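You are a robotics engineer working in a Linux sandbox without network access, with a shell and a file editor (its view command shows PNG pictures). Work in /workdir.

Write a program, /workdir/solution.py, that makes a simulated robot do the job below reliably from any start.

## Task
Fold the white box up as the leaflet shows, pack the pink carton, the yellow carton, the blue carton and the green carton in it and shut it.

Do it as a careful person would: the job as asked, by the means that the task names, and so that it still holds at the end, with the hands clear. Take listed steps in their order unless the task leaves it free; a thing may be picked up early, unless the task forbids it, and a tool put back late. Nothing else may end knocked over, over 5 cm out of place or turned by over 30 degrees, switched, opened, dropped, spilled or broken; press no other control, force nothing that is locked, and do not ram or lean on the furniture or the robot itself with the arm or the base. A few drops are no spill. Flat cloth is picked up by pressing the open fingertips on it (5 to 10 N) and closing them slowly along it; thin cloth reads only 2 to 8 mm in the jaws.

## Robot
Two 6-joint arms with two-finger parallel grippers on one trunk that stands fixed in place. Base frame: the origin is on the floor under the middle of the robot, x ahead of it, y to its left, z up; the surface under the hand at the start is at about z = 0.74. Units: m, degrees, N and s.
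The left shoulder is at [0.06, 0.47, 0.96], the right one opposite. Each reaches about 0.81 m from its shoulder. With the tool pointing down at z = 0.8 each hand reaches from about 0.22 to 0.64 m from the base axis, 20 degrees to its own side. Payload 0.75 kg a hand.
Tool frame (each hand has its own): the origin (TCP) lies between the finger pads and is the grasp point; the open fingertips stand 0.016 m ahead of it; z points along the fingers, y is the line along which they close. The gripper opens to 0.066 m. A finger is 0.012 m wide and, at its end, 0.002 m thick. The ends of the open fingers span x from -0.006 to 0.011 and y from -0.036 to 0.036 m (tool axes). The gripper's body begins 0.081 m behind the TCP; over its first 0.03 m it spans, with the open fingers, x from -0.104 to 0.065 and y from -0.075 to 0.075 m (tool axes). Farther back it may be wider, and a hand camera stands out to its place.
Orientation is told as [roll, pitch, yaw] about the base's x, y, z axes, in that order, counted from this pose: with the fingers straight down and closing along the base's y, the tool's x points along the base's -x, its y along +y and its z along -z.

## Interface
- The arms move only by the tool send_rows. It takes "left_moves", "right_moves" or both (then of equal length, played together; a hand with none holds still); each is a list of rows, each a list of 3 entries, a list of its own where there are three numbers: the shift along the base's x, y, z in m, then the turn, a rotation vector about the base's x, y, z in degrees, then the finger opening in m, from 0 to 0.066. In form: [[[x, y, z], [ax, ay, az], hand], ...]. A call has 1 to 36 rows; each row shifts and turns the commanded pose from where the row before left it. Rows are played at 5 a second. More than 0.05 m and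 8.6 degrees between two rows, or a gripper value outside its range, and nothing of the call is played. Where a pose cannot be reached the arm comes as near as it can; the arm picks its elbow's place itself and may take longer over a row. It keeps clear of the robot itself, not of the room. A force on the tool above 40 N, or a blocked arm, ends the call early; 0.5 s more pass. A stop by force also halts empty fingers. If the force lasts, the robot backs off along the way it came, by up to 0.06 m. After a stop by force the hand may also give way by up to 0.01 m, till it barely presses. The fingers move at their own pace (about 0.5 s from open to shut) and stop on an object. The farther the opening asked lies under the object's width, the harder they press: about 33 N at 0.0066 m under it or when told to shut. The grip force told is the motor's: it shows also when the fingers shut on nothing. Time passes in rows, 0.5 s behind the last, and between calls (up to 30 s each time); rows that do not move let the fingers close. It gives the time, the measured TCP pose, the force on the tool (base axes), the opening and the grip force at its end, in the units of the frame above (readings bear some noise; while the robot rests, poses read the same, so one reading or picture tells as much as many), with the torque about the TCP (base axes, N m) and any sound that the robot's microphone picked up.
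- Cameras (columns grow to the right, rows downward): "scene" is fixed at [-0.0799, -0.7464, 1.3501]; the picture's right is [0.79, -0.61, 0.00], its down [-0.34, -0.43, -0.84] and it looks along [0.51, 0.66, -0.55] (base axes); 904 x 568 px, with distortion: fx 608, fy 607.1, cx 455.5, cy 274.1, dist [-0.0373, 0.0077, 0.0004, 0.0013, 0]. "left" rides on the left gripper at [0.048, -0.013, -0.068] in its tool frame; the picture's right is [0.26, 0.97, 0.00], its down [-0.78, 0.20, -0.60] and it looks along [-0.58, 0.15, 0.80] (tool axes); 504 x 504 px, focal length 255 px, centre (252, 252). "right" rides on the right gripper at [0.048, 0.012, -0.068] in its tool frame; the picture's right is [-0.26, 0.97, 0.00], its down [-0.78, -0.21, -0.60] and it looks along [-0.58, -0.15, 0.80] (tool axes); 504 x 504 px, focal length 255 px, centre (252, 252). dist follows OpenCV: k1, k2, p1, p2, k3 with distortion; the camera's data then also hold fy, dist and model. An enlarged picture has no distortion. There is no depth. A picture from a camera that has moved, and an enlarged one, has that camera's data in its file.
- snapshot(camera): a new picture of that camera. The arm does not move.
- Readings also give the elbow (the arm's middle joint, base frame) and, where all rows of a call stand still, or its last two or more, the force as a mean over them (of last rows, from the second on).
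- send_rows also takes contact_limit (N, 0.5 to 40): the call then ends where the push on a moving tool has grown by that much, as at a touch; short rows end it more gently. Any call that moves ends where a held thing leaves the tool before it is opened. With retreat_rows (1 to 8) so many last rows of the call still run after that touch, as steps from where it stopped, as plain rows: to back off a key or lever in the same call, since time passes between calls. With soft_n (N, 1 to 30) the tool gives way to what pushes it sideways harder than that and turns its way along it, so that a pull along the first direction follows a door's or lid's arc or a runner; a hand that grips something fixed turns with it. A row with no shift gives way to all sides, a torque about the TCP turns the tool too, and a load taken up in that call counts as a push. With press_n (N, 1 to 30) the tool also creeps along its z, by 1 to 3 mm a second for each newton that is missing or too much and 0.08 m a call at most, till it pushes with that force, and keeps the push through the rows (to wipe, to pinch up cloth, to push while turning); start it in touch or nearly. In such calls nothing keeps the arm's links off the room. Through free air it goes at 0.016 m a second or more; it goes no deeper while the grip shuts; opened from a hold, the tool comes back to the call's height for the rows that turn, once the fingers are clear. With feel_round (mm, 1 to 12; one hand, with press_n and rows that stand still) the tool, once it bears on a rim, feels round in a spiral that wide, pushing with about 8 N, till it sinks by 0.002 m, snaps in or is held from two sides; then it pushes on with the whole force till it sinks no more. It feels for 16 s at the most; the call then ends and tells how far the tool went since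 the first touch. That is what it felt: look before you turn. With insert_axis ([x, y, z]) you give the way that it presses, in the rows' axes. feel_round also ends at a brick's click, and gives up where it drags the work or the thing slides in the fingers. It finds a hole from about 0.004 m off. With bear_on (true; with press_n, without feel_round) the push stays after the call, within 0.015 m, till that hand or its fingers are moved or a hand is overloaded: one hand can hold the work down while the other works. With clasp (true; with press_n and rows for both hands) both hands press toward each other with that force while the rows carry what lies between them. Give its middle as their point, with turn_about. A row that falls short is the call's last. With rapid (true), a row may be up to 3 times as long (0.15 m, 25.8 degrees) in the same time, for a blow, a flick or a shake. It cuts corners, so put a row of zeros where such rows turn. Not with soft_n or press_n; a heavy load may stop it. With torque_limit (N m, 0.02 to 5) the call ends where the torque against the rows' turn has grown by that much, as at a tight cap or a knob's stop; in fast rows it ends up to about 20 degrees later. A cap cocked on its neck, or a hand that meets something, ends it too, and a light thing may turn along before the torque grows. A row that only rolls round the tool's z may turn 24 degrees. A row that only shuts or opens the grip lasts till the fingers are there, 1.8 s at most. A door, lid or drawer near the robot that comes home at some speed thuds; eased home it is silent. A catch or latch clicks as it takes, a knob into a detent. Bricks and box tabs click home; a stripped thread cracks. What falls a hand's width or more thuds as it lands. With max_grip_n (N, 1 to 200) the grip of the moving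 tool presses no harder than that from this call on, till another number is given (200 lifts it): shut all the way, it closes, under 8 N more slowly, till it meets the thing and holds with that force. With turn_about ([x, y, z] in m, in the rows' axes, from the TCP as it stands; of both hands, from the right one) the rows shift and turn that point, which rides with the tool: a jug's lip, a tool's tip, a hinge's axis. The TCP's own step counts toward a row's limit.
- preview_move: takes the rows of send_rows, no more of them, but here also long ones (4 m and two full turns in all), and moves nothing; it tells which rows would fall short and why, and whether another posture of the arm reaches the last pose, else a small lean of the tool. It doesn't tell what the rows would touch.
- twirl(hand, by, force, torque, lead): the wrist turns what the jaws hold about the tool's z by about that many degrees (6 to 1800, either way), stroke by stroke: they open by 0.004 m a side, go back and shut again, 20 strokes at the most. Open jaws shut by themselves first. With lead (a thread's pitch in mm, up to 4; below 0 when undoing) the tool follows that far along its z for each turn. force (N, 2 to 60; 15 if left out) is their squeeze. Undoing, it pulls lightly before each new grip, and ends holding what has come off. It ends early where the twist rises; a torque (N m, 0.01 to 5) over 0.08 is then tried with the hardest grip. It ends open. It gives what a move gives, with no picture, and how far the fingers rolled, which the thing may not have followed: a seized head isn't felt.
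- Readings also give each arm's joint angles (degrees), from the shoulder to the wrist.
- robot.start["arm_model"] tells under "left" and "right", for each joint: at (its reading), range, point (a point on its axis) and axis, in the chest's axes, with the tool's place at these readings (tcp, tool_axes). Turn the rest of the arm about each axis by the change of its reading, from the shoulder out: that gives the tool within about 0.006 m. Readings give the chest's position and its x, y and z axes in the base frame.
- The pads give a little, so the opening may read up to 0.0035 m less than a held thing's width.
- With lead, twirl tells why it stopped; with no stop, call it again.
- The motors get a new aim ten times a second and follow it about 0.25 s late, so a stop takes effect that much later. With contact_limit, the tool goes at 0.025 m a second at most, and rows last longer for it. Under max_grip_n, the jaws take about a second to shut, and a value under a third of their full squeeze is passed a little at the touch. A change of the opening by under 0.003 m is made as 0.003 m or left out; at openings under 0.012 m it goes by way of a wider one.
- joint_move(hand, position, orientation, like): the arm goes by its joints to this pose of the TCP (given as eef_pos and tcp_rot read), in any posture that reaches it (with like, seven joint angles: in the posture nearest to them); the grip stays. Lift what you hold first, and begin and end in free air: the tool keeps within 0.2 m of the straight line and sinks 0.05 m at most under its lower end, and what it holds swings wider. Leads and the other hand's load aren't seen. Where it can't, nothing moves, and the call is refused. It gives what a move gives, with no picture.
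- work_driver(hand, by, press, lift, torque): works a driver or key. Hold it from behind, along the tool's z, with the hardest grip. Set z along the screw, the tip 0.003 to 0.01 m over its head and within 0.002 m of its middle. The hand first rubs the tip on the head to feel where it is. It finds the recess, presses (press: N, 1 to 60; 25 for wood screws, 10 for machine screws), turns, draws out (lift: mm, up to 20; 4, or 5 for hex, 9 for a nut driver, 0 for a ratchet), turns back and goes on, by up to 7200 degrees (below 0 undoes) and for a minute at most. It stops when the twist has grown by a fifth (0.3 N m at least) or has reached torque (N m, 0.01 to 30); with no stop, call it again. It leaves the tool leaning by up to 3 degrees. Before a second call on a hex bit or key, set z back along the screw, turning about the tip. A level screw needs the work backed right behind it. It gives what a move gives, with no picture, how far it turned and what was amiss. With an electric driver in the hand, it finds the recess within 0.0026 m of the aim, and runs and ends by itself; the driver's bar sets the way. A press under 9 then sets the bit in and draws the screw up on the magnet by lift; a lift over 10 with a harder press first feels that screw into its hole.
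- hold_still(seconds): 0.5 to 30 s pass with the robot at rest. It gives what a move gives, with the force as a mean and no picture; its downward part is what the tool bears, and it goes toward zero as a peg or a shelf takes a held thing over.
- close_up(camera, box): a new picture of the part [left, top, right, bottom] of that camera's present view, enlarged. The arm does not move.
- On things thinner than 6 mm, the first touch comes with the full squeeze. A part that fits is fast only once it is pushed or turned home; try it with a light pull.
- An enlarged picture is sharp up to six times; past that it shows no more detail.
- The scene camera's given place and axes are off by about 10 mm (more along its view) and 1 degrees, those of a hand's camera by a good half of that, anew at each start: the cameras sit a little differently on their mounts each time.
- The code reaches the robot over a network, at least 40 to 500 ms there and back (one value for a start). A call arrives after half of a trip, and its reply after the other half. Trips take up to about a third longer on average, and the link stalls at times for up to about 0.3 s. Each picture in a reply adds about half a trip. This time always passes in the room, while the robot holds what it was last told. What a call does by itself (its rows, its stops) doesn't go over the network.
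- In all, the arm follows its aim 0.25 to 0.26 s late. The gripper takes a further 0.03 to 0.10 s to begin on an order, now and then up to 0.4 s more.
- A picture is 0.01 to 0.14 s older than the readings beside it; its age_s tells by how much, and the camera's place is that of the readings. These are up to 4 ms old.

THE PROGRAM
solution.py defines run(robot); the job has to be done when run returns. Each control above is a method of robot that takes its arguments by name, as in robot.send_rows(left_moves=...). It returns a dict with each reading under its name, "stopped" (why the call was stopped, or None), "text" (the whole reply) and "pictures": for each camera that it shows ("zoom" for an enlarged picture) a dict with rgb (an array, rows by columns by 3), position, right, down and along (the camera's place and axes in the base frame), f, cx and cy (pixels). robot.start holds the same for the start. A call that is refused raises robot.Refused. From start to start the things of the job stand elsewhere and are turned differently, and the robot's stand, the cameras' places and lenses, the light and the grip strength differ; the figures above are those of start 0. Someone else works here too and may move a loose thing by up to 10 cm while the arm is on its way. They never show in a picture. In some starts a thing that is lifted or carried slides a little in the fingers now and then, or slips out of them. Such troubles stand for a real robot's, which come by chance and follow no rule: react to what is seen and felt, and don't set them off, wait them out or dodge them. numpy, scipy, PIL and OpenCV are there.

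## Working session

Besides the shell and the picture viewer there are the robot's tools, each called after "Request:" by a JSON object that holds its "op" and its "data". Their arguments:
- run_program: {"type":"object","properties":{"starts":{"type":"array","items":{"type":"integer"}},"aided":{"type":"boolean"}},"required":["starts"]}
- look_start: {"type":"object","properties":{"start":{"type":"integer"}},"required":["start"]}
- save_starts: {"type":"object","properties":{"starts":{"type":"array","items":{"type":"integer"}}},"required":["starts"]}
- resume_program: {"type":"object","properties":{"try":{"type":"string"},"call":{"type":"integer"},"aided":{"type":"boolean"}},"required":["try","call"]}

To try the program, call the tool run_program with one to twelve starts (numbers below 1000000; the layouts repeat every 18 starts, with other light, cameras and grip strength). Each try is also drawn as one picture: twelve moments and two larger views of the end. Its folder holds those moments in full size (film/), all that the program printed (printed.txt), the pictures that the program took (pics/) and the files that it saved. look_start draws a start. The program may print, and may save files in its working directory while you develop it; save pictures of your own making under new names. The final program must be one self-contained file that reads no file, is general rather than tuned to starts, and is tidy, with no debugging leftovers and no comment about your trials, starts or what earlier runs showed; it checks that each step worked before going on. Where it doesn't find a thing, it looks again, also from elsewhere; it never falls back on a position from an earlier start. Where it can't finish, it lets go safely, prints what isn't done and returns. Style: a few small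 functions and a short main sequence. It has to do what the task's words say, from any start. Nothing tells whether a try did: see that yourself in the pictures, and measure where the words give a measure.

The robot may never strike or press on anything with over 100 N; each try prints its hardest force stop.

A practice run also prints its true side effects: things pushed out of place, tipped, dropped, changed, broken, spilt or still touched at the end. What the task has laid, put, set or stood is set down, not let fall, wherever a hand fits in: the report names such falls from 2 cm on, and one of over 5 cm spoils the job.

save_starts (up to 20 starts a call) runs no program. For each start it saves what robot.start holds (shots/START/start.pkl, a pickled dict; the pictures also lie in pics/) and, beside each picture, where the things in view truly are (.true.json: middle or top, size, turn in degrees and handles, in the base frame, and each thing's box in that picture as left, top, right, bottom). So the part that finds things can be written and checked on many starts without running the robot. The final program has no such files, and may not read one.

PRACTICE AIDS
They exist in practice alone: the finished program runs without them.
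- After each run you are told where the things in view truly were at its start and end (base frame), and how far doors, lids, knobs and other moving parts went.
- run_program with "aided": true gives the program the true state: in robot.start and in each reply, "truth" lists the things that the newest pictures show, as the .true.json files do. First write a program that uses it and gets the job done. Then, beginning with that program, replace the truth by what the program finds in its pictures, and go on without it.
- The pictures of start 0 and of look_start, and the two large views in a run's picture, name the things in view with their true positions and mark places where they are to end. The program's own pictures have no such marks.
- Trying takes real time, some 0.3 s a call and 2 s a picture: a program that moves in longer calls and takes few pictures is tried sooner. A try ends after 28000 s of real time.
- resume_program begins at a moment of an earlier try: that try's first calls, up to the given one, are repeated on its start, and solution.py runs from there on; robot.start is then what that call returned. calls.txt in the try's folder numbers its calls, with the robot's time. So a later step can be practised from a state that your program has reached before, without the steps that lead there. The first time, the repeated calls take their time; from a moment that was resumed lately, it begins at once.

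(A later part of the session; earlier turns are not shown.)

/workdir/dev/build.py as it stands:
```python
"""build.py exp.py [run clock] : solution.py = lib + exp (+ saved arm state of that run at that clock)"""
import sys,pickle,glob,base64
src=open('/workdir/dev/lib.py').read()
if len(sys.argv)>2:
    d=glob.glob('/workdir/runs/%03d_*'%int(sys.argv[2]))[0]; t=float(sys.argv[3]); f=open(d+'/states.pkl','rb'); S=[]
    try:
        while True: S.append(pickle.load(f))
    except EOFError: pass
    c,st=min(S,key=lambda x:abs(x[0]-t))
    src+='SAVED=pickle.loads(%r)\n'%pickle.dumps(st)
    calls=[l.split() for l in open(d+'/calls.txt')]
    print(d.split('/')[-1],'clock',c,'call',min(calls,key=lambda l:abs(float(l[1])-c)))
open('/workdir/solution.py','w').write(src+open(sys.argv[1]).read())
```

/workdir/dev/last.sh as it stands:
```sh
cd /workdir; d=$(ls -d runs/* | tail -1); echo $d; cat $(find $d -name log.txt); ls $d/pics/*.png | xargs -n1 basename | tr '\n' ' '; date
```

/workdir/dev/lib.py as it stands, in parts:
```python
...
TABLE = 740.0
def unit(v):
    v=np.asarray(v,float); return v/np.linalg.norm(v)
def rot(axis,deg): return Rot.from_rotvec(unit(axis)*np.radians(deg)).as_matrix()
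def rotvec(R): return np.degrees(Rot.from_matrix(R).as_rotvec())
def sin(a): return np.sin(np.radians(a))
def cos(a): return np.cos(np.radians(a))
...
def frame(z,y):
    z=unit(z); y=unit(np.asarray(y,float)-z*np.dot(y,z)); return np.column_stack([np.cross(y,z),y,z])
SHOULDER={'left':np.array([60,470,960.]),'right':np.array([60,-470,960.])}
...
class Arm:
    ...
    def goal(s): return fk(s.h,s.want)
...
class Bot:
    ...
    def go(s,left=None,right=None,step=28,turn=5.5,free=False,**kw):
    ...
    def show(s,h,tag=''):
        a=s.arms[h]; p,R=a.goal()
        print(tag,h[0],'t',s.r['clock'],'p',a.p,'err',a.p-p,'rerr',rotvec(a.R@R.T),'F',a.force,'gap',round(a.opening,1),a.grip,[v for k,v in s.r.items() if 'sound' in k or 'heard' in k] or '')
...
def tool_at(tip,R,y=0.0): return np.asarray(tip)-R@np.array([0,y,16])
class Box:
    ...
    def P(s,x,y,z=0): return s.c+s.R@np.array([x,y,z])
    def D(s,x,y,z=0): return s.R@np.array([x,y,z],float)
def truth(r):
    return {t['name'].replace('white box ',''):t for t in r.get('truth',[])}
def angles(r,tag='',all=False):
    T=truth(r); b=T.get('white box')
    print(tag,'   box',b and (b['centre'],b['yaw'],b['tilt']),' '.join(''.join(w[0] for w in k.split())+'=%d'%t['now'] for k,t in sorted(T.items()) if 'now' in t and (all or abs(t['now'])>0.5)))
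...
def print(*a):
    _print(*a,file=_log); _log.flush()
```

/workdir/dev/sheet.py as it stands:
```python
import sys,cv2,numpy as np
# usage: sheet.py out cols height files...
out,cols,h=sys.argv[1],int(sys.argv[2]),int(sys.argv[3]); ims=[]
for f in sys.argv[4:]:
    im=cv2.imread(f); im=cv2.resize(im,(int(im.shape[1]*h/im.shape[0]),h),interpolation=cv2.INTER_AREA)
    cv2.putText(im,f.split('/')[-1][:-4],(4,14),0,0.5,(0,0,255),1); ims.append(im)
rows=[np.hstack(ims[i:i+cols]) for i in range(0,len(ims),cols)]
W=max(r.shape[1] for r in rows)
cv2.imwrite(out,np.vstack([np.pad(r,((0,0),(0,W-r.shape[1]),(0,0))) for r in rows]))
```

```bash
cd /workdir; cat > dev/e6.py <<'EOF'
def run(robot):
    b=Bot(robot); cam=robot.start['pictures']['scene']
    t=truth(robot.start)['white box']; B=Box(t['centre'],t['yaw'])
    a=unit((B.P(0,-60)-SHOULDER['left'])*[1,1,0]); RH=frame(a*sin(37)-Z*cos(37),np.cross(Z,a))
    RR=frame(B.D(sin(8),0,-cos(8)),B.D(-1,0,0))
    H=lambda z:[(tool_at(B.P(10,-60,z),RH),RH,66)]
    W=lambda x,z,g=66:[(tool_at(B.P(-x,20,z),RR,33),RR,g)]
    b.go(left=H(60),right=W(157,60),free=True)
    b.go(left=H(20),right=W(157,20),free=True)
    for z in (7,5,3,1,-1):
        b.go(left=H(z),right=W(157,z)); b.show('left',z); b.show('right',z)
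    angles(robot.snapshot(camera='right'))
    robot.snapshot(camera='left')
EOF
python3 dev/build.py dev/e6.py
```

```text
(no output)
```

Request:
{"op": "run_program", "data": {"starts": [13], "aided": true}}

```text
start 13: the program ran to its end; ended at 10 s after 9 calls; force stops 0; side effects: toy box is still touched; picture: runs/011_start13/film.png
truly, at the start (base frame, m): white box middle [0.339, -0.235, 0.741], turned -179.0 degrees; pink carton middle [0.549, 0.082, 0.76], turned 29.0 degrees; white box inside top [0.339, -0.237, 0.743], turned -179.0 degrees; yellow carton middle [0.566, 0.164, 0.76], turned 19.0 degrees; blue carton middle [0.492, 0.205, 0.76], turned 22.0 degrees; green carton middle [0.509, 0.288, 0.76], turned 32.0 degrees; white box front wall middle [0.337, -0.127, 0.741], turned to -0.0 degrees (shut 90.0, open 0.0); white box wall top middle [0.337, -0.097, 0.741], turned to -0.0 degrees (shut 90.0, open 0.0); white box inner wall middle [0.337, -0.068, 0.741], turned to -0.0 degrees (shut 90.0, open 0.0); white box right front ear middle [0.214, -0.13, 0.741], turned to -0.0 degrees (shut 90.0, open 0.0); white box right side middle [0.216, -0.237, 0.741], turned to -0.0 degrees (shut 90.0, open 0.0); white box left front ear middle [0.46, -0.126, 0.741], turned to -0.0 degrees (shut 90.0, open 0.0); order board middle [0.533, 0.176, 0.744], turned 25.0 degrees; white box left side middle [0.462, -0.234, 0.741], turned to 0.0 degrees (shut 90.0, open 0.0); white box back wall middle [0.34, -0.344, 0.741], turned to -0.0 degrees (shut 90.0, open 0.0); white box right back ear middle [0.217, -0.345, 0.741], turned to 0.0 degrees (shut 90.0, open 0.0)
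truly, at the end (base frame, m): white box middle [0.339, -0.236, 0.742], turned -179.0 degrees; pink carton middle [0.549, 0.082, 0.76], turned 29.0 degrees; white box inside top [0.339, -0.238, 0.743], turned -179.0 degrees; blue carton middle [0.492, 0.205, 0.76], turned 22.0 degrees; green carton middle [0.509, 0.288, 0.76], turned 32.0 degrees; white box left side middle [0.462, -0.234, 0.742], turned to 0.0 degrees (shut 90.0, open 0.0); white box front wall middle [0.338, -0.128, 0.742], turned to 0.0 degrees (shut 90.0, open 0.0); white box wall top middle [0.337, -0.098, 0.742], turned to -0.0 degrees (shut 90.0, open 0.0); white box left back ear middle [0.463, -0.342, 0.742], turned to -0.0 degrees (shut 90.0, open 0.0); white box inner wall middle [0.337, -0.068, 0.742], turned to -0.0 degrees (shut 90.0, open 0.0); white box right front ear middle [0.215, -0.13, 0.742], turned to 0.0 degrees (shut 90.0, open 0.0); white box left front ear middle [0.461, -0.127, 0.742], turned to 0.0 degrees (shut 90.0, open 0.0); white box right side middle [0.216, -0.237, 0.742], turned to 0.0 degrees (shut 90.0, open 0.0); white box back wall middle [0.34, -0.344, 0.742], turned to -0.0 degrees (shut 90.0, open 0.0); white box left lid wing middle [0.454, -0.449, 0.742], turned to 0.0 degrees (shut 90.0, open 0.0); white box right back ear middle [0.217, -0.345, 0.742], turned to -0.0 degrees (shut 90.0, open 0.0)
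truly, parts that move: white box front wall turns from 90 (shut) to 0 (open) degrees: -0 at the start, -0 to -0 on the way, 0 at the end; white box wall top turns from 90 (shut) to 0 (open) degrees: -0 at the start, -0 to -0 on the way, -0 at the end; white box inner wall turns from 90 (shut) to 0 (open) degrees: -0 at the start, -0 to -0 on the way, -0 at the end; white box right front ear turns from 90 (shut) to 0 (open) degrees: -0 at the start, -0 to -0 on the way, 0 at the end; white box right side turns from 90 (shut) to 0 (open) degrees: -0 at the start, -0 to -0 on the way, 0 at the end; white box left front ear turns from 90 (shut) to 0 (open) degrees: -0 at the start, -0 to -0 on the way, 0 at the end; white box left side turns from 90 (shut) to 0 (open) degrees: 0 at the start, 0 to 0 on the way, 0 at the end; white box back wall turns from 90 (shut) to 0 (open) degrees: -0 at the start, -0 to -0 on the way, -0 at the end
```

```bash
cd /workdir; dev/last.sh; p=$(ls -d runs/* | tail -1); python3 dev/sheet.py pics/s.png 3 450 $(ls $p/pics/*.png | tail -2) $(ls $p/film/*.png | tail -1)
```

```text
runs/011_start13
7 l t 5.9 p [ 326.2 -170.3  767.1] err [ 2.1 -4.   7.3] rerr [-1.1 -0.5  0. ] F [ 0.1 -1.   1.4] gap 66.0 0.1 
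7 r t 5.9 p [ 464.8 -253.1  766.3] err [-1.1 -0.3 -1.1] rerr [-0.1  0.4  0.1] F [ 0.5 -0.1  0.9] gap 66.0 0.1 
5 l t 6.7 p [ 326.1 -170.1  765.4] err [ 2.  -3.8  7.6] rerr [-1.1 -0.5  0. ] F [ 0.  -0.4  1.5] gap 66.0 0.1 
5 r t 6.7 p [ 464.2 -253.2  763.6] err [-1.7 -0.4 -1.8] rerr [-0.2  0.5  0.1] F [-0.8 -0.1  1.2] gap 66.0 0.1 
3 l t 7.5 p [ 326.1 -169.8  763.4] err [ 2.  -3.5  7.6] rerr [-1.1 -0.5  0. ] F [-0.7 -1.7  2. ] gap 66.0 0.0 
3 r t 7.5 p [ 464.6 -253.2  762.6] err [-1.3 -0.4 -0.8] rerr [-0.1  0.4  0.1] F [0.3 0.6 1.1] gap 66.0 0.1 
1 l t 8.4 p [ 325.6 -168.6  759. ] err [ 1.5 -2.3  5.2] rerr [-0.8 -0.4 -0.1] F [-1.1  3.4  2.4] gap 66.0 0.1 
1 r t 8.4 p [ 464.6 -253.6  761.3] err [-1.3 -0.8 -0.1] rerr [-0.2  0.4  0.1] F [-1.4 -0.6  3.9] gap 65.8 0.1 
-1 l t 9.2 p [ 325.8 -168.9  758.9] err [ 1.7 -2.6  7.1] rerr [-0.9 -0.5 -0.1] F [-1.1  4.4  3.4] gap 66.0 0.0 
-1 r t 9.2 p [ 464.8 -253.6  761.1] err [-1.1 -0.8  1.7] rerr [-0.2  0.4  0.1] F [-2.8 -2.3  8.1] gap 65.5 0.0 
    box ([0.339, -0.236, 0.742], -179.0, 0) 
000_left.png 000_right.png 000_scene.png 009_right.png 010_left.png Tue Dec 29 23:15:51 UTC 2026
```

View /workdir/pics/s.png

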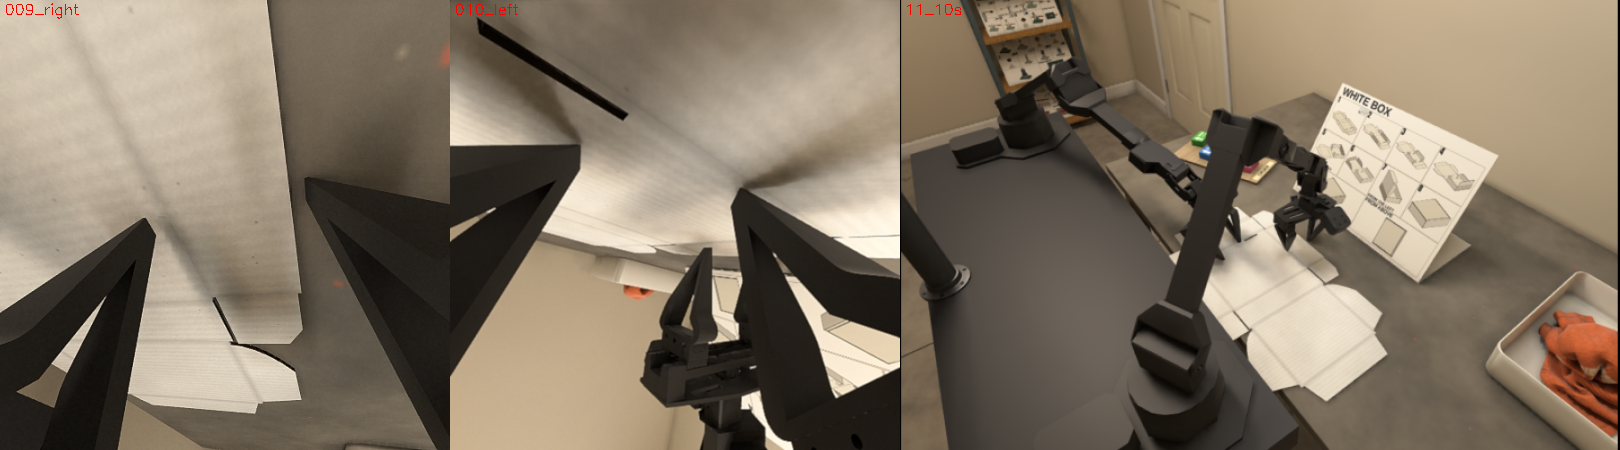

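```bash
cd /workdir; cat > dev/e7.py <<'EOF'
def run(robot):
    b=Bot(robot); cam=robot.start['pictures']
    B=Box((0.339,-0.235),-179)
    b.go(left=[(b.L.goal()[0]-7*Z,None,None)],right=[(b.Rt.goal()[0]+1*Z,None,None)]); b.show('left'); b.show('right')
    angles(robot.snapshot(camera='right'))
    p=b.Rt.goal()[0]
    b.go(right=[(p,None,0)],max_grip_n=5); b.show('right'); angles(b.r)
    for z in (8,18,30,40):
        b.go(right=[(p+z*Z,None,0)],step=5); b.show('right',z); angles(b.r)
        if z in (18,40): robot.snapshot(camera='right')
    b.go(right=[(None,None,66)]); b.show('right'); angles(b.r)
    for i in range(2): angles(robot.hold_still(seconds=2))
EOF
python3 dev/build.py dev/e7.py 11 9.2
```

```text
011_start13 clock 9.2 call ['7', '9.2', 's', 'send_rows']
```

Request:
{"op": "resume_program", "data": {"try": "011_start13", "call": 7, "aided": true}}

```text
start 13: the program ran to its end; ended at 26 s after 12 calls; force stops 0; side effects: toy box is still touched; picture: runs/012_start13/film.png
truly, at the start (base frame, m): white box middle [0.339, -0.235, 0.741], turned -179.0 degrees; pink carton middle [0.549, 0.082, 0.76], turned 29.0 degrees; white box inside top [0.339, -0.237, 0.743], turned -179.0 degrees; yellow carton middle [0.566, 0.164, 0.76], turned 19.0 degrees; blue carton middle [0.492, 0.205, 0.76], turned 22.0 degrees; green carton middle [0.509, 0.288, 0.76], turned 32.0 degrees; white box front wall middle [0.337, -0.127, 0.741], turned to -0.0 degrees (shut 90.0, open 0.0); white box wall top middle [0.337, -0.097, 0.741], turned to -0.0 degrees (shut 90.0, open 0.0); white box inner wall middle [0.337, -0.068, 0.741], turned to -0.0 degrees (shut 90.0, open 0.0); white box right front ear middle [0.214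, -0.13, 0.741], turned to -0.0 degrees (shut 90.0, open 0.0); white box right side middle [0.216, -0.237, 0.741], turned to -0.0 degrees (shut 90.0, open 0.0); white box left front ear middle [0.46, -0.126, 0.741], turned to -0.0 degrees (shut 90.0, open 0.0); order board middle [0.533, 0.176, 0.744], turned 25.0 degrees; white box left side middle [0.462, -0.234, 0.741], turned to 0.0 degrees (shut 90.0, open 0.0); white box back wall middle [0.34, -0.344, 0.741], turned to -0.0 degrees (shut 90.0, open 0.0); white box right back ear middle [0.217, -0.345, 0.741], turned to 0.0 degrees (shut 90.0, open 0.0)
truly, at the end (base frame, m): white box middle [0.332, -0.239, 0.742], turned 176.0 degrees; pink carton middle [0.549, 0.082, 0.76], turned 29.0 degrees; white box inside top [0.332, -0.241, 0.743], turned 176.0 degrees; yellow carton middle [0.566, 0.164, 0.76], turned 19.0 degrees; blue carton middle [0.492, 0.205, 0.76], turned 22.0 degrees; green carton middle [0.509, 0.288, 0.76], turned 32.0 degrees; white box front wall middle [0.339, -0.131, 0.742], turned to 0.0 degrees (shut 90.0, open 0.0); white box left side middle [0.455, -0.247, 0.742], turned to -0.0 degrees (shut 90.0, open 0.0); white box wall top middle [0.34, -0.101, 0.742], turned to -0.0 degrees (shut 90.0, open 0.0); white box inner wall middle [0.342, -0.072, 0.742], turned to -0.0 degrees (shut 90.0, open 0.0); white box left back ear middle [0.447, -0.355, 0.742], turned to 0.0 degrees (shut 90.0, open 0.0); white box right front ear middle [0.216, -0.124, 0.742], turned to 0.0 degrees (shut 90.0, open 0.0); white box left front ear middle [0.461, -0.14, 0.742], turned to 0.0 degrees (shut 90.0, open 0.0); white box right side middle [0.209, -0.231, 0.742], turned to 0.0 degrees (shut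 90.0, open 0.0); white box back wall middle [0.325, -0.347, 0.742], turned to -0.0 degrees (shut 90.0, open 0.0); white box right back ear middle [0.202, -0.339, 0.742], turned to -0.0 degrees (shut 90.0, open 0.0)
truly, parts that move: white box front wall turns from 90 (shut) to 0 (open) degrees: -0 at the start, -0 to -0 on the way, 0 at the end; white box wall top turns from 90 (shut) to 0 (open) degrees: -0 at the start, -0 to -0 on the way, -0 at the end; white box inner wall turns from 90 (shut) to 0 (open) degrees: -0 at the start, -0 to -0 on the way, -0 at the end; white box right front ear turns from 90 (shut) to 0 (open) degrees: -0 at the start, -0 to -0 on the way, 0 at the end; white box right side turns from 90 (shut) to 0 (open) degrees: -0 at the start, -0 to -0 on the way, 0 at the end; white box left front ear turns from 90 (shut) to 0 (open) degrees: -0 at the start, -0 to -0 on the way, 0 at the end; white box left side turns from 90 (shut) to 0 (open) degrees: 0 at the start, 0 to 0 on the way, -0 at the end; white box back wall turns from 90 (shut) to 0 (open) degrees: -0 at the start, -0 to -0 on the way, -0 at the end
```

```bash
cd /workdir; dev/last.sh; p=$(ls -d runs/* | tail -1); python3 dev/sheet.py pics/s.png 3 450 $(ls $p/pics/*.png | tail -3)
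```

```text
runs/012_start13
 l t 10.0 p [ 326.8 -171.3  758.8] err [ 2.7 -5.  14. ] rerr [-1.4 -1.  -0.4] F [-4.4  6.7  8.9] gap 66.0 0.1 
 r t 10.0 p [ 464.7 -253.4  761.2] err [-1.2 -0.6  0.8] rerr [-0.2  0.4  0.1] F [-1.  -0.7  1.4] gap 65.5 0.2 
    box ([0.34, -0.238, 0.742], -180.0, 0) 
 r t 15.1 p [ 463.8 -253.5  760.8] err [-2.1 -0.7  0.4] rerr [-0.2  0.3  0.2] F [ 2.6  0.8 -1.1] gap 0.0 0.1 
    box ([0.331, -0.239, 0.742], 176.0, 0) 
8 r t 16.1 p [ 462.7 -254.4  764.5] err [-3.2 -1.6 -3.9] rerr [-0.4  0.6  0.2] F [ 1.   0.9 -1.7] gap 0.0 0.1 
    box ([0.331, -0.239, 0.742], 176.0, 0) 
18 r t 17.1 p [ 464.8 -253.7  777.1] err [-1.1 -0.9 -1.3] rerr [-0.3  0.3  0.3] F [-0.3 -0.3 -2.7] gap 0.0 0.0 
    box ([0.331, -0.239, 0.742], 176.0, 0) 
30 r t 18.5 p [ 465.9 -253.1  788.6] err [ 0.  -0.3 -1.8] rerr [-0.3  0.3  0.3] F [ 0.4 -1.1 -2.8] gap 0.0 0.0 
    box ([0.332, -0.239, 0.742], 176.0, 0) 
40 r t 19.6 p [ 466.1 -253.1  798.8] err [ 0.2 -0.3 -1.6] rerr [-0.3  0.3  0.3] F [ 0.1  0.6 -1.9] gap 0.0 0.0 
    box ([0.332, -0.239, 0.742], 176.0, 0) 
 r t 21.0 p [ 468.2 -252.8  801.8] err [ 2.3 -0.   1.4] rerr [-0.2 -0.4  0.1] F [ 1.5  0.8 -1.7] gap 66.0 0.1 
    box ([0.332, -0.239, 0.742], 176.0, 0) 
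    box ([0.332, -0.239, 0.742], 176.0, 0) 
    box ([0.332, -0.239, 0.742], 176.0, 0) 
011_right.png 017_right.png 020_right.png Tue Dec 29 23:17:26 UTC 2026
```

```bash
cd /workdir; ls; ls runs; cat dev/lib.py
```

```text
dev
pics
runs
shots
solution.py
start0
002_start0
003_start4
004_start12
005_start13
006_start13
007_start13
008_start13
009_start13
010_start13
011_start13
012_start13
import numpy as np, json, pickle
from scipy.spatial.transform import Rotation as Rot
np.set_printoptions(precision=1, suppress=True, linewidth=160)
# All lengths in mm, angles in degrees.
DOWN = np.diag([-1.0, 1.0, -1.0])
X, Y, Z = np.eye(3)
TABLE = 740.0
def unit(v):
    v=np.asarray(v,float); return v/np.linalg.norm(v)
def rot(axis,deg): return Rot.from_rotvec(unit(axis)*np.radians(deg)).as_matrix()
def rotvec(R): return np.degrees(Rot.from_matrix(R).as_rotvec())
def sin(a): return np.sin(np.radians(a))
def cos(a): return np.cos(np.radians(a))
def atan2(a,b): return np.degrees(np.arctan2(a,b))
def wrap(a): return (a+180)%360-180
def frame(z,y):
    z=unit(z); y=unit(np.asarray(y,float)-z*np.dot(y,z)); return np.column_stack([np.cross(y,z),y,z])
SHOULDER={'left':np.array([60,470,960.]),'right':np.array([60,-470,960.])}
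UPPER,FORE,HAND,CRANK=305.9,300.,200.,11.31
TOOL=np.array([[0,0,1.],[0,1,0],[-1,0,0]])
def forearm(q): return rot(Z,q[0])@rot(Y,q[1]+q[2]-90)
def fk(h,q):
    F=forearm(q); R=F@rot(X,q[3])@rot(Y,q[4])@rot(X,q[5])@TOOL
    return SHOULDER[h]+rot(Z,q[0])@rot(Y,q[1]+CRANK)@Z*UPPER+F[:,0]*FORE+R[:,2]*HAND,R
def ik(h,p,R,near):
    w=p-HAND*R[:,2]-SHOULDER[h]; d=np.linalg.norm(w); el=atan2(w[2],np.hypot(w[0],w[1]))
    a1=np.degrees(np.arccos(np.clip((UPPER**2+d*d-FORE**2)/(2*UPPER*d),-1,1))); a2=np.degrees(np.arccos(np.clip((FORE**2+d*d-UPPER**2)/(2*FORE*d),-1,1)))
    q=np.array([atan2(w[1],w[0]),90-el-a1-CRANK,a1+a2+CRANK,0,0,0]); W=forearm(q).T@R@TOOL.T
    q[3:]=atan2(W[1,0],-W[2,0]),np.degrees(np.arccos(np.clip(W[0,0],-1,1))),atan2(W[0,1],W[0,2])
    alt=q.copy(); alt[3:]=q[3]+180,-q[4],q[5]+180
    return min((near+wrap(c-near) for c in (q,alt)),key=lambda c:np.abs(c-near).sum())
def play(q):
    xe=UPPER*sin(q[1]+CRANK)/1e3; xw=FORE*sin(q[1]+q[2])/1e3
    xt=(rot(Y,q[1]+q[2]-90)@rot(X,q[3])@rot(Y,q[4]))[0,0]*0.08
    g2=9.8*(1.55*xw+0.95*xt); g1=g2+9.8*3.15*xe
    return np.array([0,0.11*g1,0.15*g2,0,0,0]),np.array([0.19,0.43+0.028*abs(g1),0.47,0.2,0.18,0.2])
class Arm:
    def __init__(s,h,r):
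        s.h=h; s.bias=np.zeros(6); s.read(r); s.gap=min(66,round(s.opening))
        s.side=np.zeros(6); s.want=s.q.copy(); s.aim=fk(h,s.q-play(s.q)[0])
    def read(s,r):
        h=s.h; s.p=np.array(r[h+'_eef_pos'])*1e3; s.R=Rot.from_euler('xyz',r[h+'_tcp_rot'],degrees=True).as_matrix()@DOWN
        m=-1 if h=='left' else 1
        s.q=ik(h,s.p,s.R,np.delete(r[h+'_joint angles'],2)*[m,1,1,m,1,m])
        s.force=np.array(r.get(h+'_mean force',r[h+'_force'])); s.opening=r[h+'_finger_gap']*1e3; s.grip=r[h+'_finger_force']
    def goal(s): return fk(s.h,s.want)
    def dense(s,pts,step,turn):
        (p,R),g=s.goal(),s.gap; out=[]
        for p1,R1,g1 in pts:
            R1=R if R1 is None else R1; g1=g if g1 is None else g1; p1=p if p1 is None else np.asarray(p1,float)
            w=rotvec(R1@R.T); n=int(max(1,np.ceil(np.linalg.norm(p1-p)/step-1e-6),np.ceil(np.linalg.norm(w)/turn-1e-6)))
            out+=[(p+(p1-p)*i/n,Rot.from_rotvec(np.radians(w)*i/n).as_matrix()@R,g1) for i in range(1,n+1)]
            p,R,g=p1,R1,g1
        return out
    def row(s,p,R,g):
        q=ik(s.h,p,R,s.want); sag,band=play(q)
        s.side=np.clip(s.side+(q-s.want)/0.05,-1,1); s.want=q; s.gap=g
        p,R=fk(s.h,q-sag+s.side*band-s.bias); row=[((p-s.aim[0])/1e3).tolist(),rotvec(R@s.aim[1].T).tolist(),g/1e3]
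        s.aim=p,R
        return row
class Bot:
    def __init__(s,robot):
        s.robot=robot; s.r=robot.start
        if 'left_eef_pos' not in s.r: s.r=robot.hold_still(seconds=0.5)
        s.arms={h:Arm(h,s.r) for h in ('left','right')}; s.L,s.Rt=s.arms['left'],s.arms['right']
        if 'SAVED' in globals():
            for h in s.arms: s.arms[h].__dict__.update(SAVED[h])
    def go(s,left=None,right=None,step=28,turn=5.5,free=False,**kw):
        M={h:s.arms[h].dense(p,step,turn) for h,p in (('left',left),('right',right)) if p}
        n=max(len(m) for m in M.values())
        for m in M.values(): m+=[m[-1]]*(n-len(m))
        for i in range(0,n,36):
            s.r=s.robot.send_rows(**{h+'_moves':[s.arms[h].row(*w) for w in m[i:i+36]] for h,m in M.items()},**kw)
            for a in s.arms.values(): a.read(s.r)
            if s.r['stopped'] or 'out of reach' in s.r['text']:
                print('STOPPED',s.r['stopped'],[v for k,v in s.r.items() if 'out of reach' in k])
                for h in M:
                    a=s.arms[h]; a.aim=(a.p,a.R); a.want=a.q.copy(); a.side[:]=0
                s.save(); return False
        if free:
            for h in M:
                a=s.arms[h]; a.bias+=0.7*(a.q-a.want)
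        s.save()
        return True
    def save(s):
        with open('states.pkl','ab') as f: pickle.dump((s.r['clock'],{h:a.__dict__ for h,a in s.arms.items()}),f)
    def show(s,h,tag=''):
        a=s.arms[h]; p,R=a.goal()
        print(tag,h[0],'t',s.r['clock'],'p',a.p,'err',a.p-p,'rerr',rotvec(a.R@R.T),'F',a.force,'gap',round(a.opening,1),a.grip,[v for k,v in s.r.items() if 'sound' in k or 'heard' in k] or '')
def project(c,P):
    d=np.asarray(P)/1e3-c['position']; z=d@c['along']
    return np.stack([c['cx']+c['f']*(d@c['right'])/z,c['cy']+c.get('fy',c['f'])*(d@c['down'])/z],-1)
def zoom_at(robot,cam,P,half):
    u,v=project(cam,P); h=cam['f']*half/((np.asarray(P)-cam['position']*1e3)@cam['along'])
    return robot.close_up(camera='scene',box=[int(max(0,u-h*1.58)),int(max(0,v-h)),int(min(904,u+h*1.58)),int(min(568,v+h))])
def tool_at(tip,R,y=0.0): return np.asarray(tip)-R@np.array([0,y,16])
class Box:
    def __init__(s,c,yaw): s.c=np.array([c[0]*1e3,c[1]*1e3,TABLE]); s.R=rot(Z,yaw)
    def P(s,x,y,z=0): return s.c+s.R@np.array([x,y,z])
    def D(s,x,y,z=0): return s.R@np.array([x,y,z],float)
def truth(r):
    return {t['name'].replace('white box ',''):t for t in r.get('truth',[])}
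def angles(r,tag='',all=False):
    T=truth(r); b=T.get('white box')
    print(tag,'   box',b and (b['centre'],b['yaw'],b['tilt']),' '.join(''.join(w[0] for w in k.split())+'=%d'%t['now'] for k,t in sorted(T.items()) if 'now' in t and (all or abs(t['now'])>0.5)))
_log=open('log.txt','w')
_print=print
def print(*a):
    _print(*a,file=_log); _log.flush()
```

```bash
cd /workdir; cat dev/e6.py; cat dev/e7.py; cat dev/build.py; cat dev/last.sh; ls runs/012*/ runs/012*/pics
```

```text
def run(robot):
    b=Bot(robot); cam=robot.start['pictures']['scene']
    t=truth(robot.start)['white box']; B=Box(t['centre'],t['yaw'])
    a=unit((B.P(0,-60)-SHOULDER['left'])*[1,1,0]); RH=frame(a*sin(37)-Z*cos(37),np.cross(Z,a))
    RR=frame(B.D(sin(8),0,-cos(8)),B.D(-1,0,0))
    H=lambda z:[(tool_at(B.P(10,-60,z),RH),RH,66)]
    W=lambda x,z,g=66:[(tool_at(B.P(-x,20,z),RR,33),RR,g)]
    b.go(left=H(60),right=W(157,60),free=True)
    b.go(left=H(20),right=W(157,20),free=True)
    for z in (7,5,3,1,-1):
        b.go(left=H(z),right=W(157,z)); b.show('left',z); b.show('right',z)
    angles(robot.snapshot(camera='right'))
    robot.snapshot(camera='left')
def run(robot):
    b=Bot(robot); cam=robot.start['pictures']
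    B=Box((0.339,-0.235),-179)
    b.go(left=[(b.L.goal()[0]-7*Z,None,None)],right=[(b.Rt.goal()[0]+1*Z,None,None)]); b.show('left'); b.show('right')
    angles(robot.snapshot(camera='right'))
    p=b.Rt.goal()[0]
    b.go(right=[(p,None,0)],max_grip_n=5); b.show('right'); angles(b.r)
    for z in (8,18,30,40):
        b.go(right=[(p+z*Z,None,0)],step=5); b.show('right',z); angles(b.r)
        if z in (18,40): robot.snapshot(camera='right')
    b.go(right=[(None,None,66)]); b.show('right'); angles(b.r)
    for i in range(2): angles(robot.hold_still(seconds=2))
"""build.py exp.py [run clock] : solution.py = lib + exp (+ saved arm state of that run at that clock)"""
import sys,pickle,glob,base64
src=open('/workdir/dev/lib.py').read()
if len(sys.argv)>2:
    d=glob.glob('/workdir/runs/%03d_*'%int(sys.argv[2]))[0]; t=float(sys.argv[3]); f=open(d+'/states.pkl','rb'); S=[]
    try:
        while True: S.append(pickle.load(f))
    except EOFError: pass
    c,st=min(S,key=lambda x:abs(x[0]-t))
    src+='SAVED=pickle.loads(%r)\n'%pickle.dumps(st)
    calls=[l.split() for l in open(d+'/calls.txt')]
    print(d.split('/')[-1],'clock',c,'call',min(calls,key=lambda l:abs(float(l[1])-c)))
open('/workdir/solution.py','w').write(src+open(sys.argv[1]).read())
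cd /workdir; d=$(ls -d runs/* | tail -1); echo $d; cat $(find $d -name log.txt); ls $d/pics/*.png | xargs -n1 basename | tr '\n' ' '; date
runs/012_start13/:
calls.txt
film
film.png
log.txt
pics
printed.txt
solution.py
states.pkl

runs/012_start13/pics:
011_right.json
011_right.png
017_right.json
017_right.png
020_right.json
020_right.png
```

```bash
cd /workdir; cat runs/012*/log.txt; cat runs/012*/printed.txt | head -30; python3 dev/sheet.py pics/s.png 3 500 runs/012*/pics/*.png; ls start0/pics; cat start0/pics/000_scene.json | head -50
```

```text
 l t 10.0 p [ 326.8 -171.3  758.8] err [ 2.7 -5.  14. ] rerr [-1.4 -1.  -0.4] F [-4.4  6.7  8.9] gap 66.0 0.1 
 r t 10.0 p [ 464.7 -253.4  761.2] err [-1.2 -0.6  0.8] rerr [-0.2  0.4  0.1] F [-1.  -0.7  1.4] gap 65.5 0.2 
    box ([0.34, -0.238, 0.742], -180.0, 0) 
 r t 15.1 p [ 463.8 -253.5  760.8] err [-2.1 -0.7  0.4] rerr [-0.2  0.3  0.2] F [ 2.6  0.8 -1.1] gap 0.0 0.1 
    box ([0.331, -0.239, 0.742], 176.0, 0) 
8 r t 16.1 p [ 462.7 -254.4  764.5] err [-3.2 -1.6 -3.9] rerr [-0.4  0.6  0.2] F [ 1.   0.9 -1.7] gap 0.0 0.1 
    box ([0.331, -0.239, 0.742], 176.0, 0) 
18 r t 17.1 p [ 464.8 -253.7  777.1] err [-1.1 -0.9 -1.3] rerr [-0.3  0.3  0.3] F [-0.3 -0.3 -2.7] gap 0.0 0.0 
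    box ([0.331, -0.239, 0.742], 176.0, 0) 
30 r t 18.5 p [ 465.9 -253.1  788.6] err [ 0.  -0.3 -1.8] rerr [-0.3  0.3  0.3] F [ 0.4 -1.1 -2.8] gap 0.0 0.0 
    box ([0.332, -0.239, 0.742], 176.0, 0) 
40 r t 19.6 p [ 466.1 -253.1  798.8] err [ 0.2 -0.3 -1.6] rerr [-0.3  0.3  0.3] F [ 0.1  0.6 -1.9] gap 0.0 0.0 
    box ([0.332, -0.239, 0.742], 176.0, 0) 
 r t 21.0 p [ 468.2 -252.8  801.8] err [ 2.3 -0.   1.4] rerr [-0.2 -0.4  0.1] F [ 1.5  0.8 -1.7] gap 66.0 0.1 
    box ([0.332, -0.239, 0.742], 176.0, 0) 
    box ([0.332, -0.239, 0.742], 176.0, 0) 
    box ([0.332, -0.239, 0.742], 176.0, 0) 
000_left.json
000_left.png
000_right.json
000_right.png
000_scene.json
000_scene.png
{"position": [-0.0799, -0.7464, 1.3501], "right": [0.7907, -0.6121, 0.0], "down": [-0.3364, -0.4345, -0.8355], "along": [0.5115, 0.6607, -0.5495], "f": 608.0, "cx": 455.5, "cy": 274.1, "fy": 607.1, "dist": [-0.0373, 0.0077, 0.0004, 0.0013, 0], "model": "radial", "age_s": 0.072}
```

View /workdir/pics/s.png

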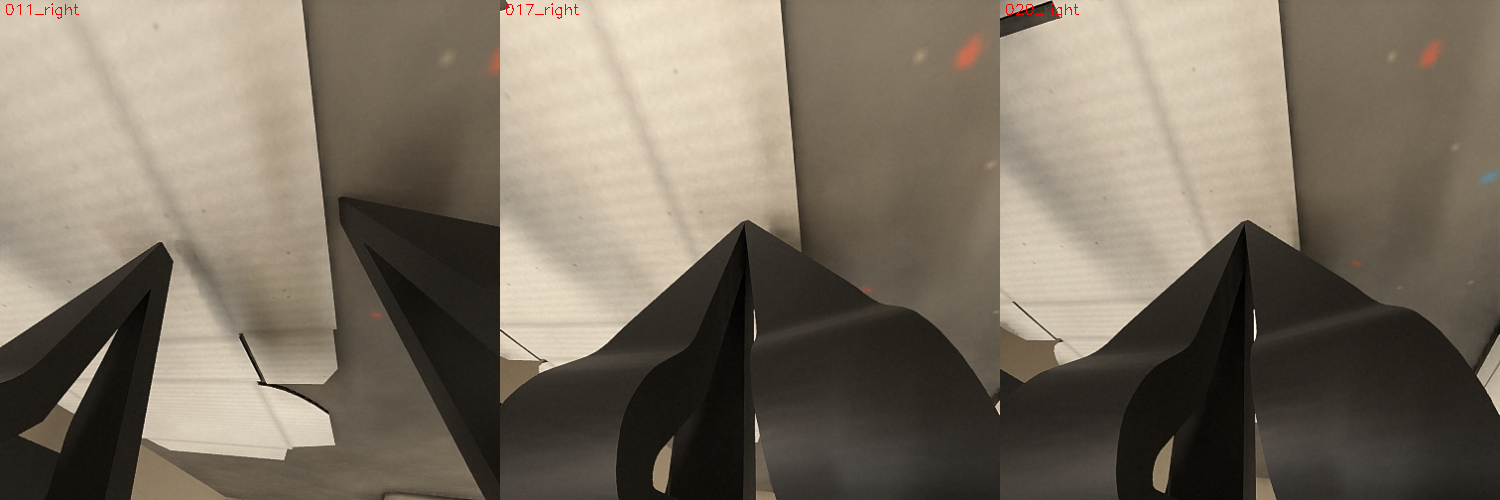

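View /workdir/runs/012_start13/film.png

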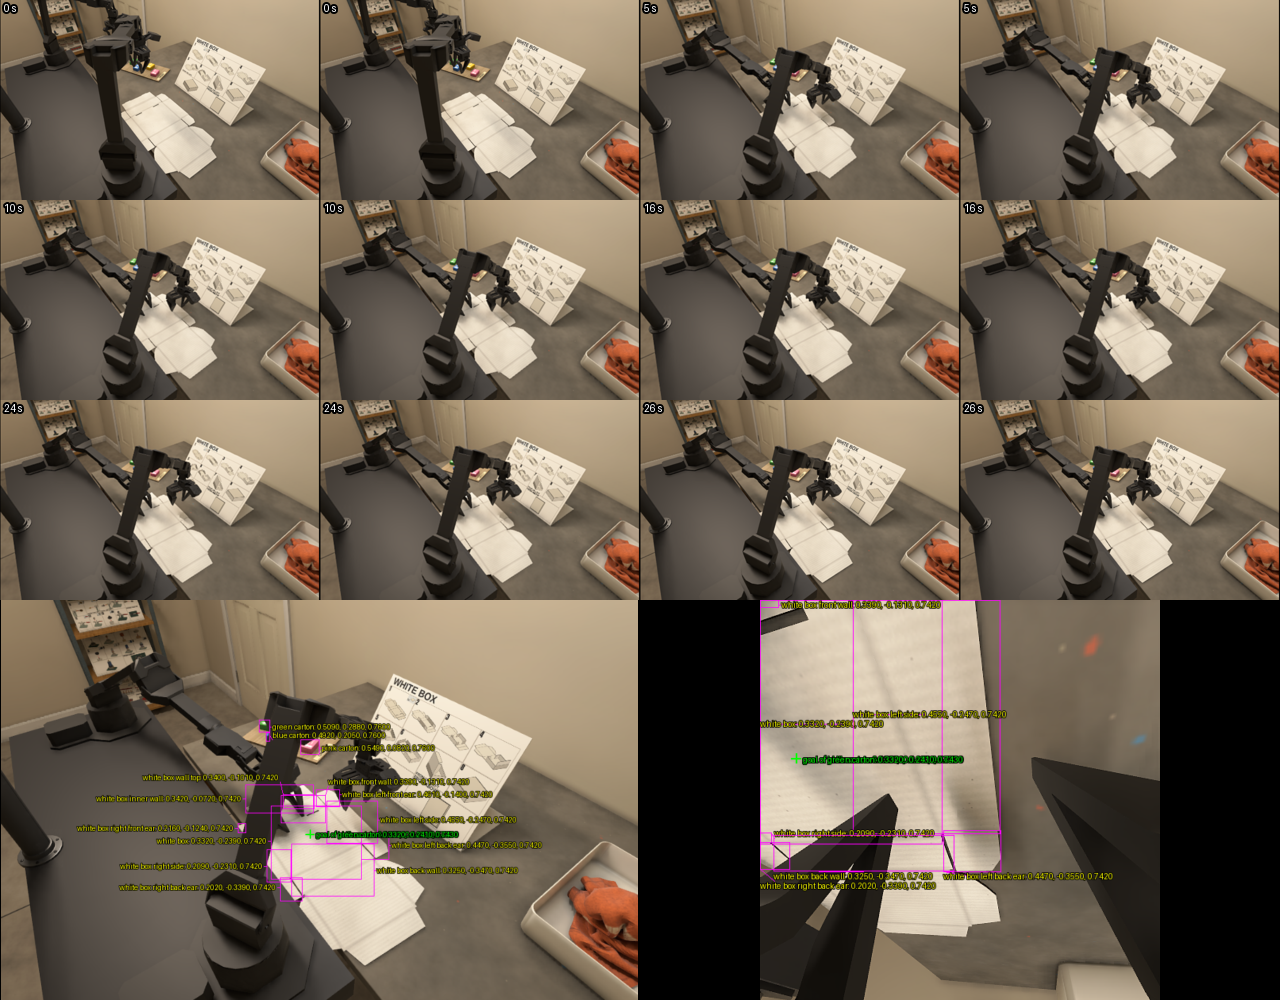

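```bash
cd /workdir; cat > dev/e8.py <<'EOF'
def tips(a):
    g=a.opening/2
    return a.p+a.R@np.array([0,g,16]),a.p+a.R@np.array([0,-g,16])
def pinch_trial(robot,b,name,C,u,L,sg,depth,grip):
    a=b.Rt; ax=np.cross(Z,u)
    RR=lambda r:rot(ax,r)@frame(-Z,sg*u)
    def at(s,z,r,side,g=66,cmd=None):
        R=RR(r); return (tool_at(C+u*s+Z*z,R,side*sg*g/2),R,g if cmd is None else cmd)
    def rep(tag):
        o,i=tips(a)[::sg]
        print(name,tag,'t',b.r['clock'],'out %.1f %.1f in %.1f %.1f'%((o-C)@u,o[2]-TABLE,(i-C)@u,i[2]-TABLE),'roll %.1f'%(rotvec(a.R@RR(0).T)@ax),'F',np.array([a.force@u,a.force@ax,a.force[2]]),'gap %.1f'%a.opening,a.grip)
        return o[2]-TABLE,i[2]-TABLE
    so=L+6; si=so-66
    b.go(right=[at(so,60,8,1)],free=True); b.go(right=[at(so,15,8,1)],free=True); rep('above')
    angles(robot.snapshot(camera='right'))
    b.go(right=[at(so,-4,8,1)],step=6); ho,_=rep('outer')
    b.go(right=[at(so,10,0,1),at(si,12,-10,-1),at(si,-1,-10,-1)],step=6); _,hi=rep('inner')
    rb=np.degrees((hi-ho)/66); print('balance',rb)
    b.go(right=[at(si,12,rb,-1),at(si,hi-depth,rb-0.5,-1)],step=6); rep('both')
    b.go(right=[at(si,hi-depth,rb-0.5-k*0.1,-1,66-k*1.5,0) for k in range(1,6)],max_grip_n=grip); rep('closing'); angles(b.r)
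    g=min(a.opening,60)
    b.go(right=[at(si,hi-depth,rb-1-k*2,-1,g,0) for k in range(1,7)]); rep('roll'); angles(b.r)
    b.go(right=[at(si,hi-depth,rb-13-k*3,-1,g,0) for k in range(1,5)]); rep('roll'); angles(b.r)
    angles(robot.snapshot(camera='right'))
    b.go(right=[(None,None,66)],max_grip_n=200); rep('open'); angles(b.r)
    b.go(right=[at(si,70,0,-1)]); angles(b.r)
    r=robot.snapshot(camera='right'); angles(r)
    return r
def run(robot):
    b=Bot(robot)
    def box(r,B=None):
        t=truth(r).get('white box'); return Box(t['centre'],t['yaw']) if t else B
    B=box(robot.start)
    r=pinch_trial(robot,b,'wing',B.P(-92.2,227),B.D(-1,0),45,-1,5,5); B=box(r,B)
    r=pinch_trial(robot,b,'side',B.P(-96.5,30),B.D(-1,0),53,-1,8,8); B=box(r,B)
    r=pinch_trial(robot,b,'flap',B.P(0,287.5),B.D(0,1),44,-1,8,5)
EOF
python3 dev/build.py dev/e8.py
```

```text
(no output)
```

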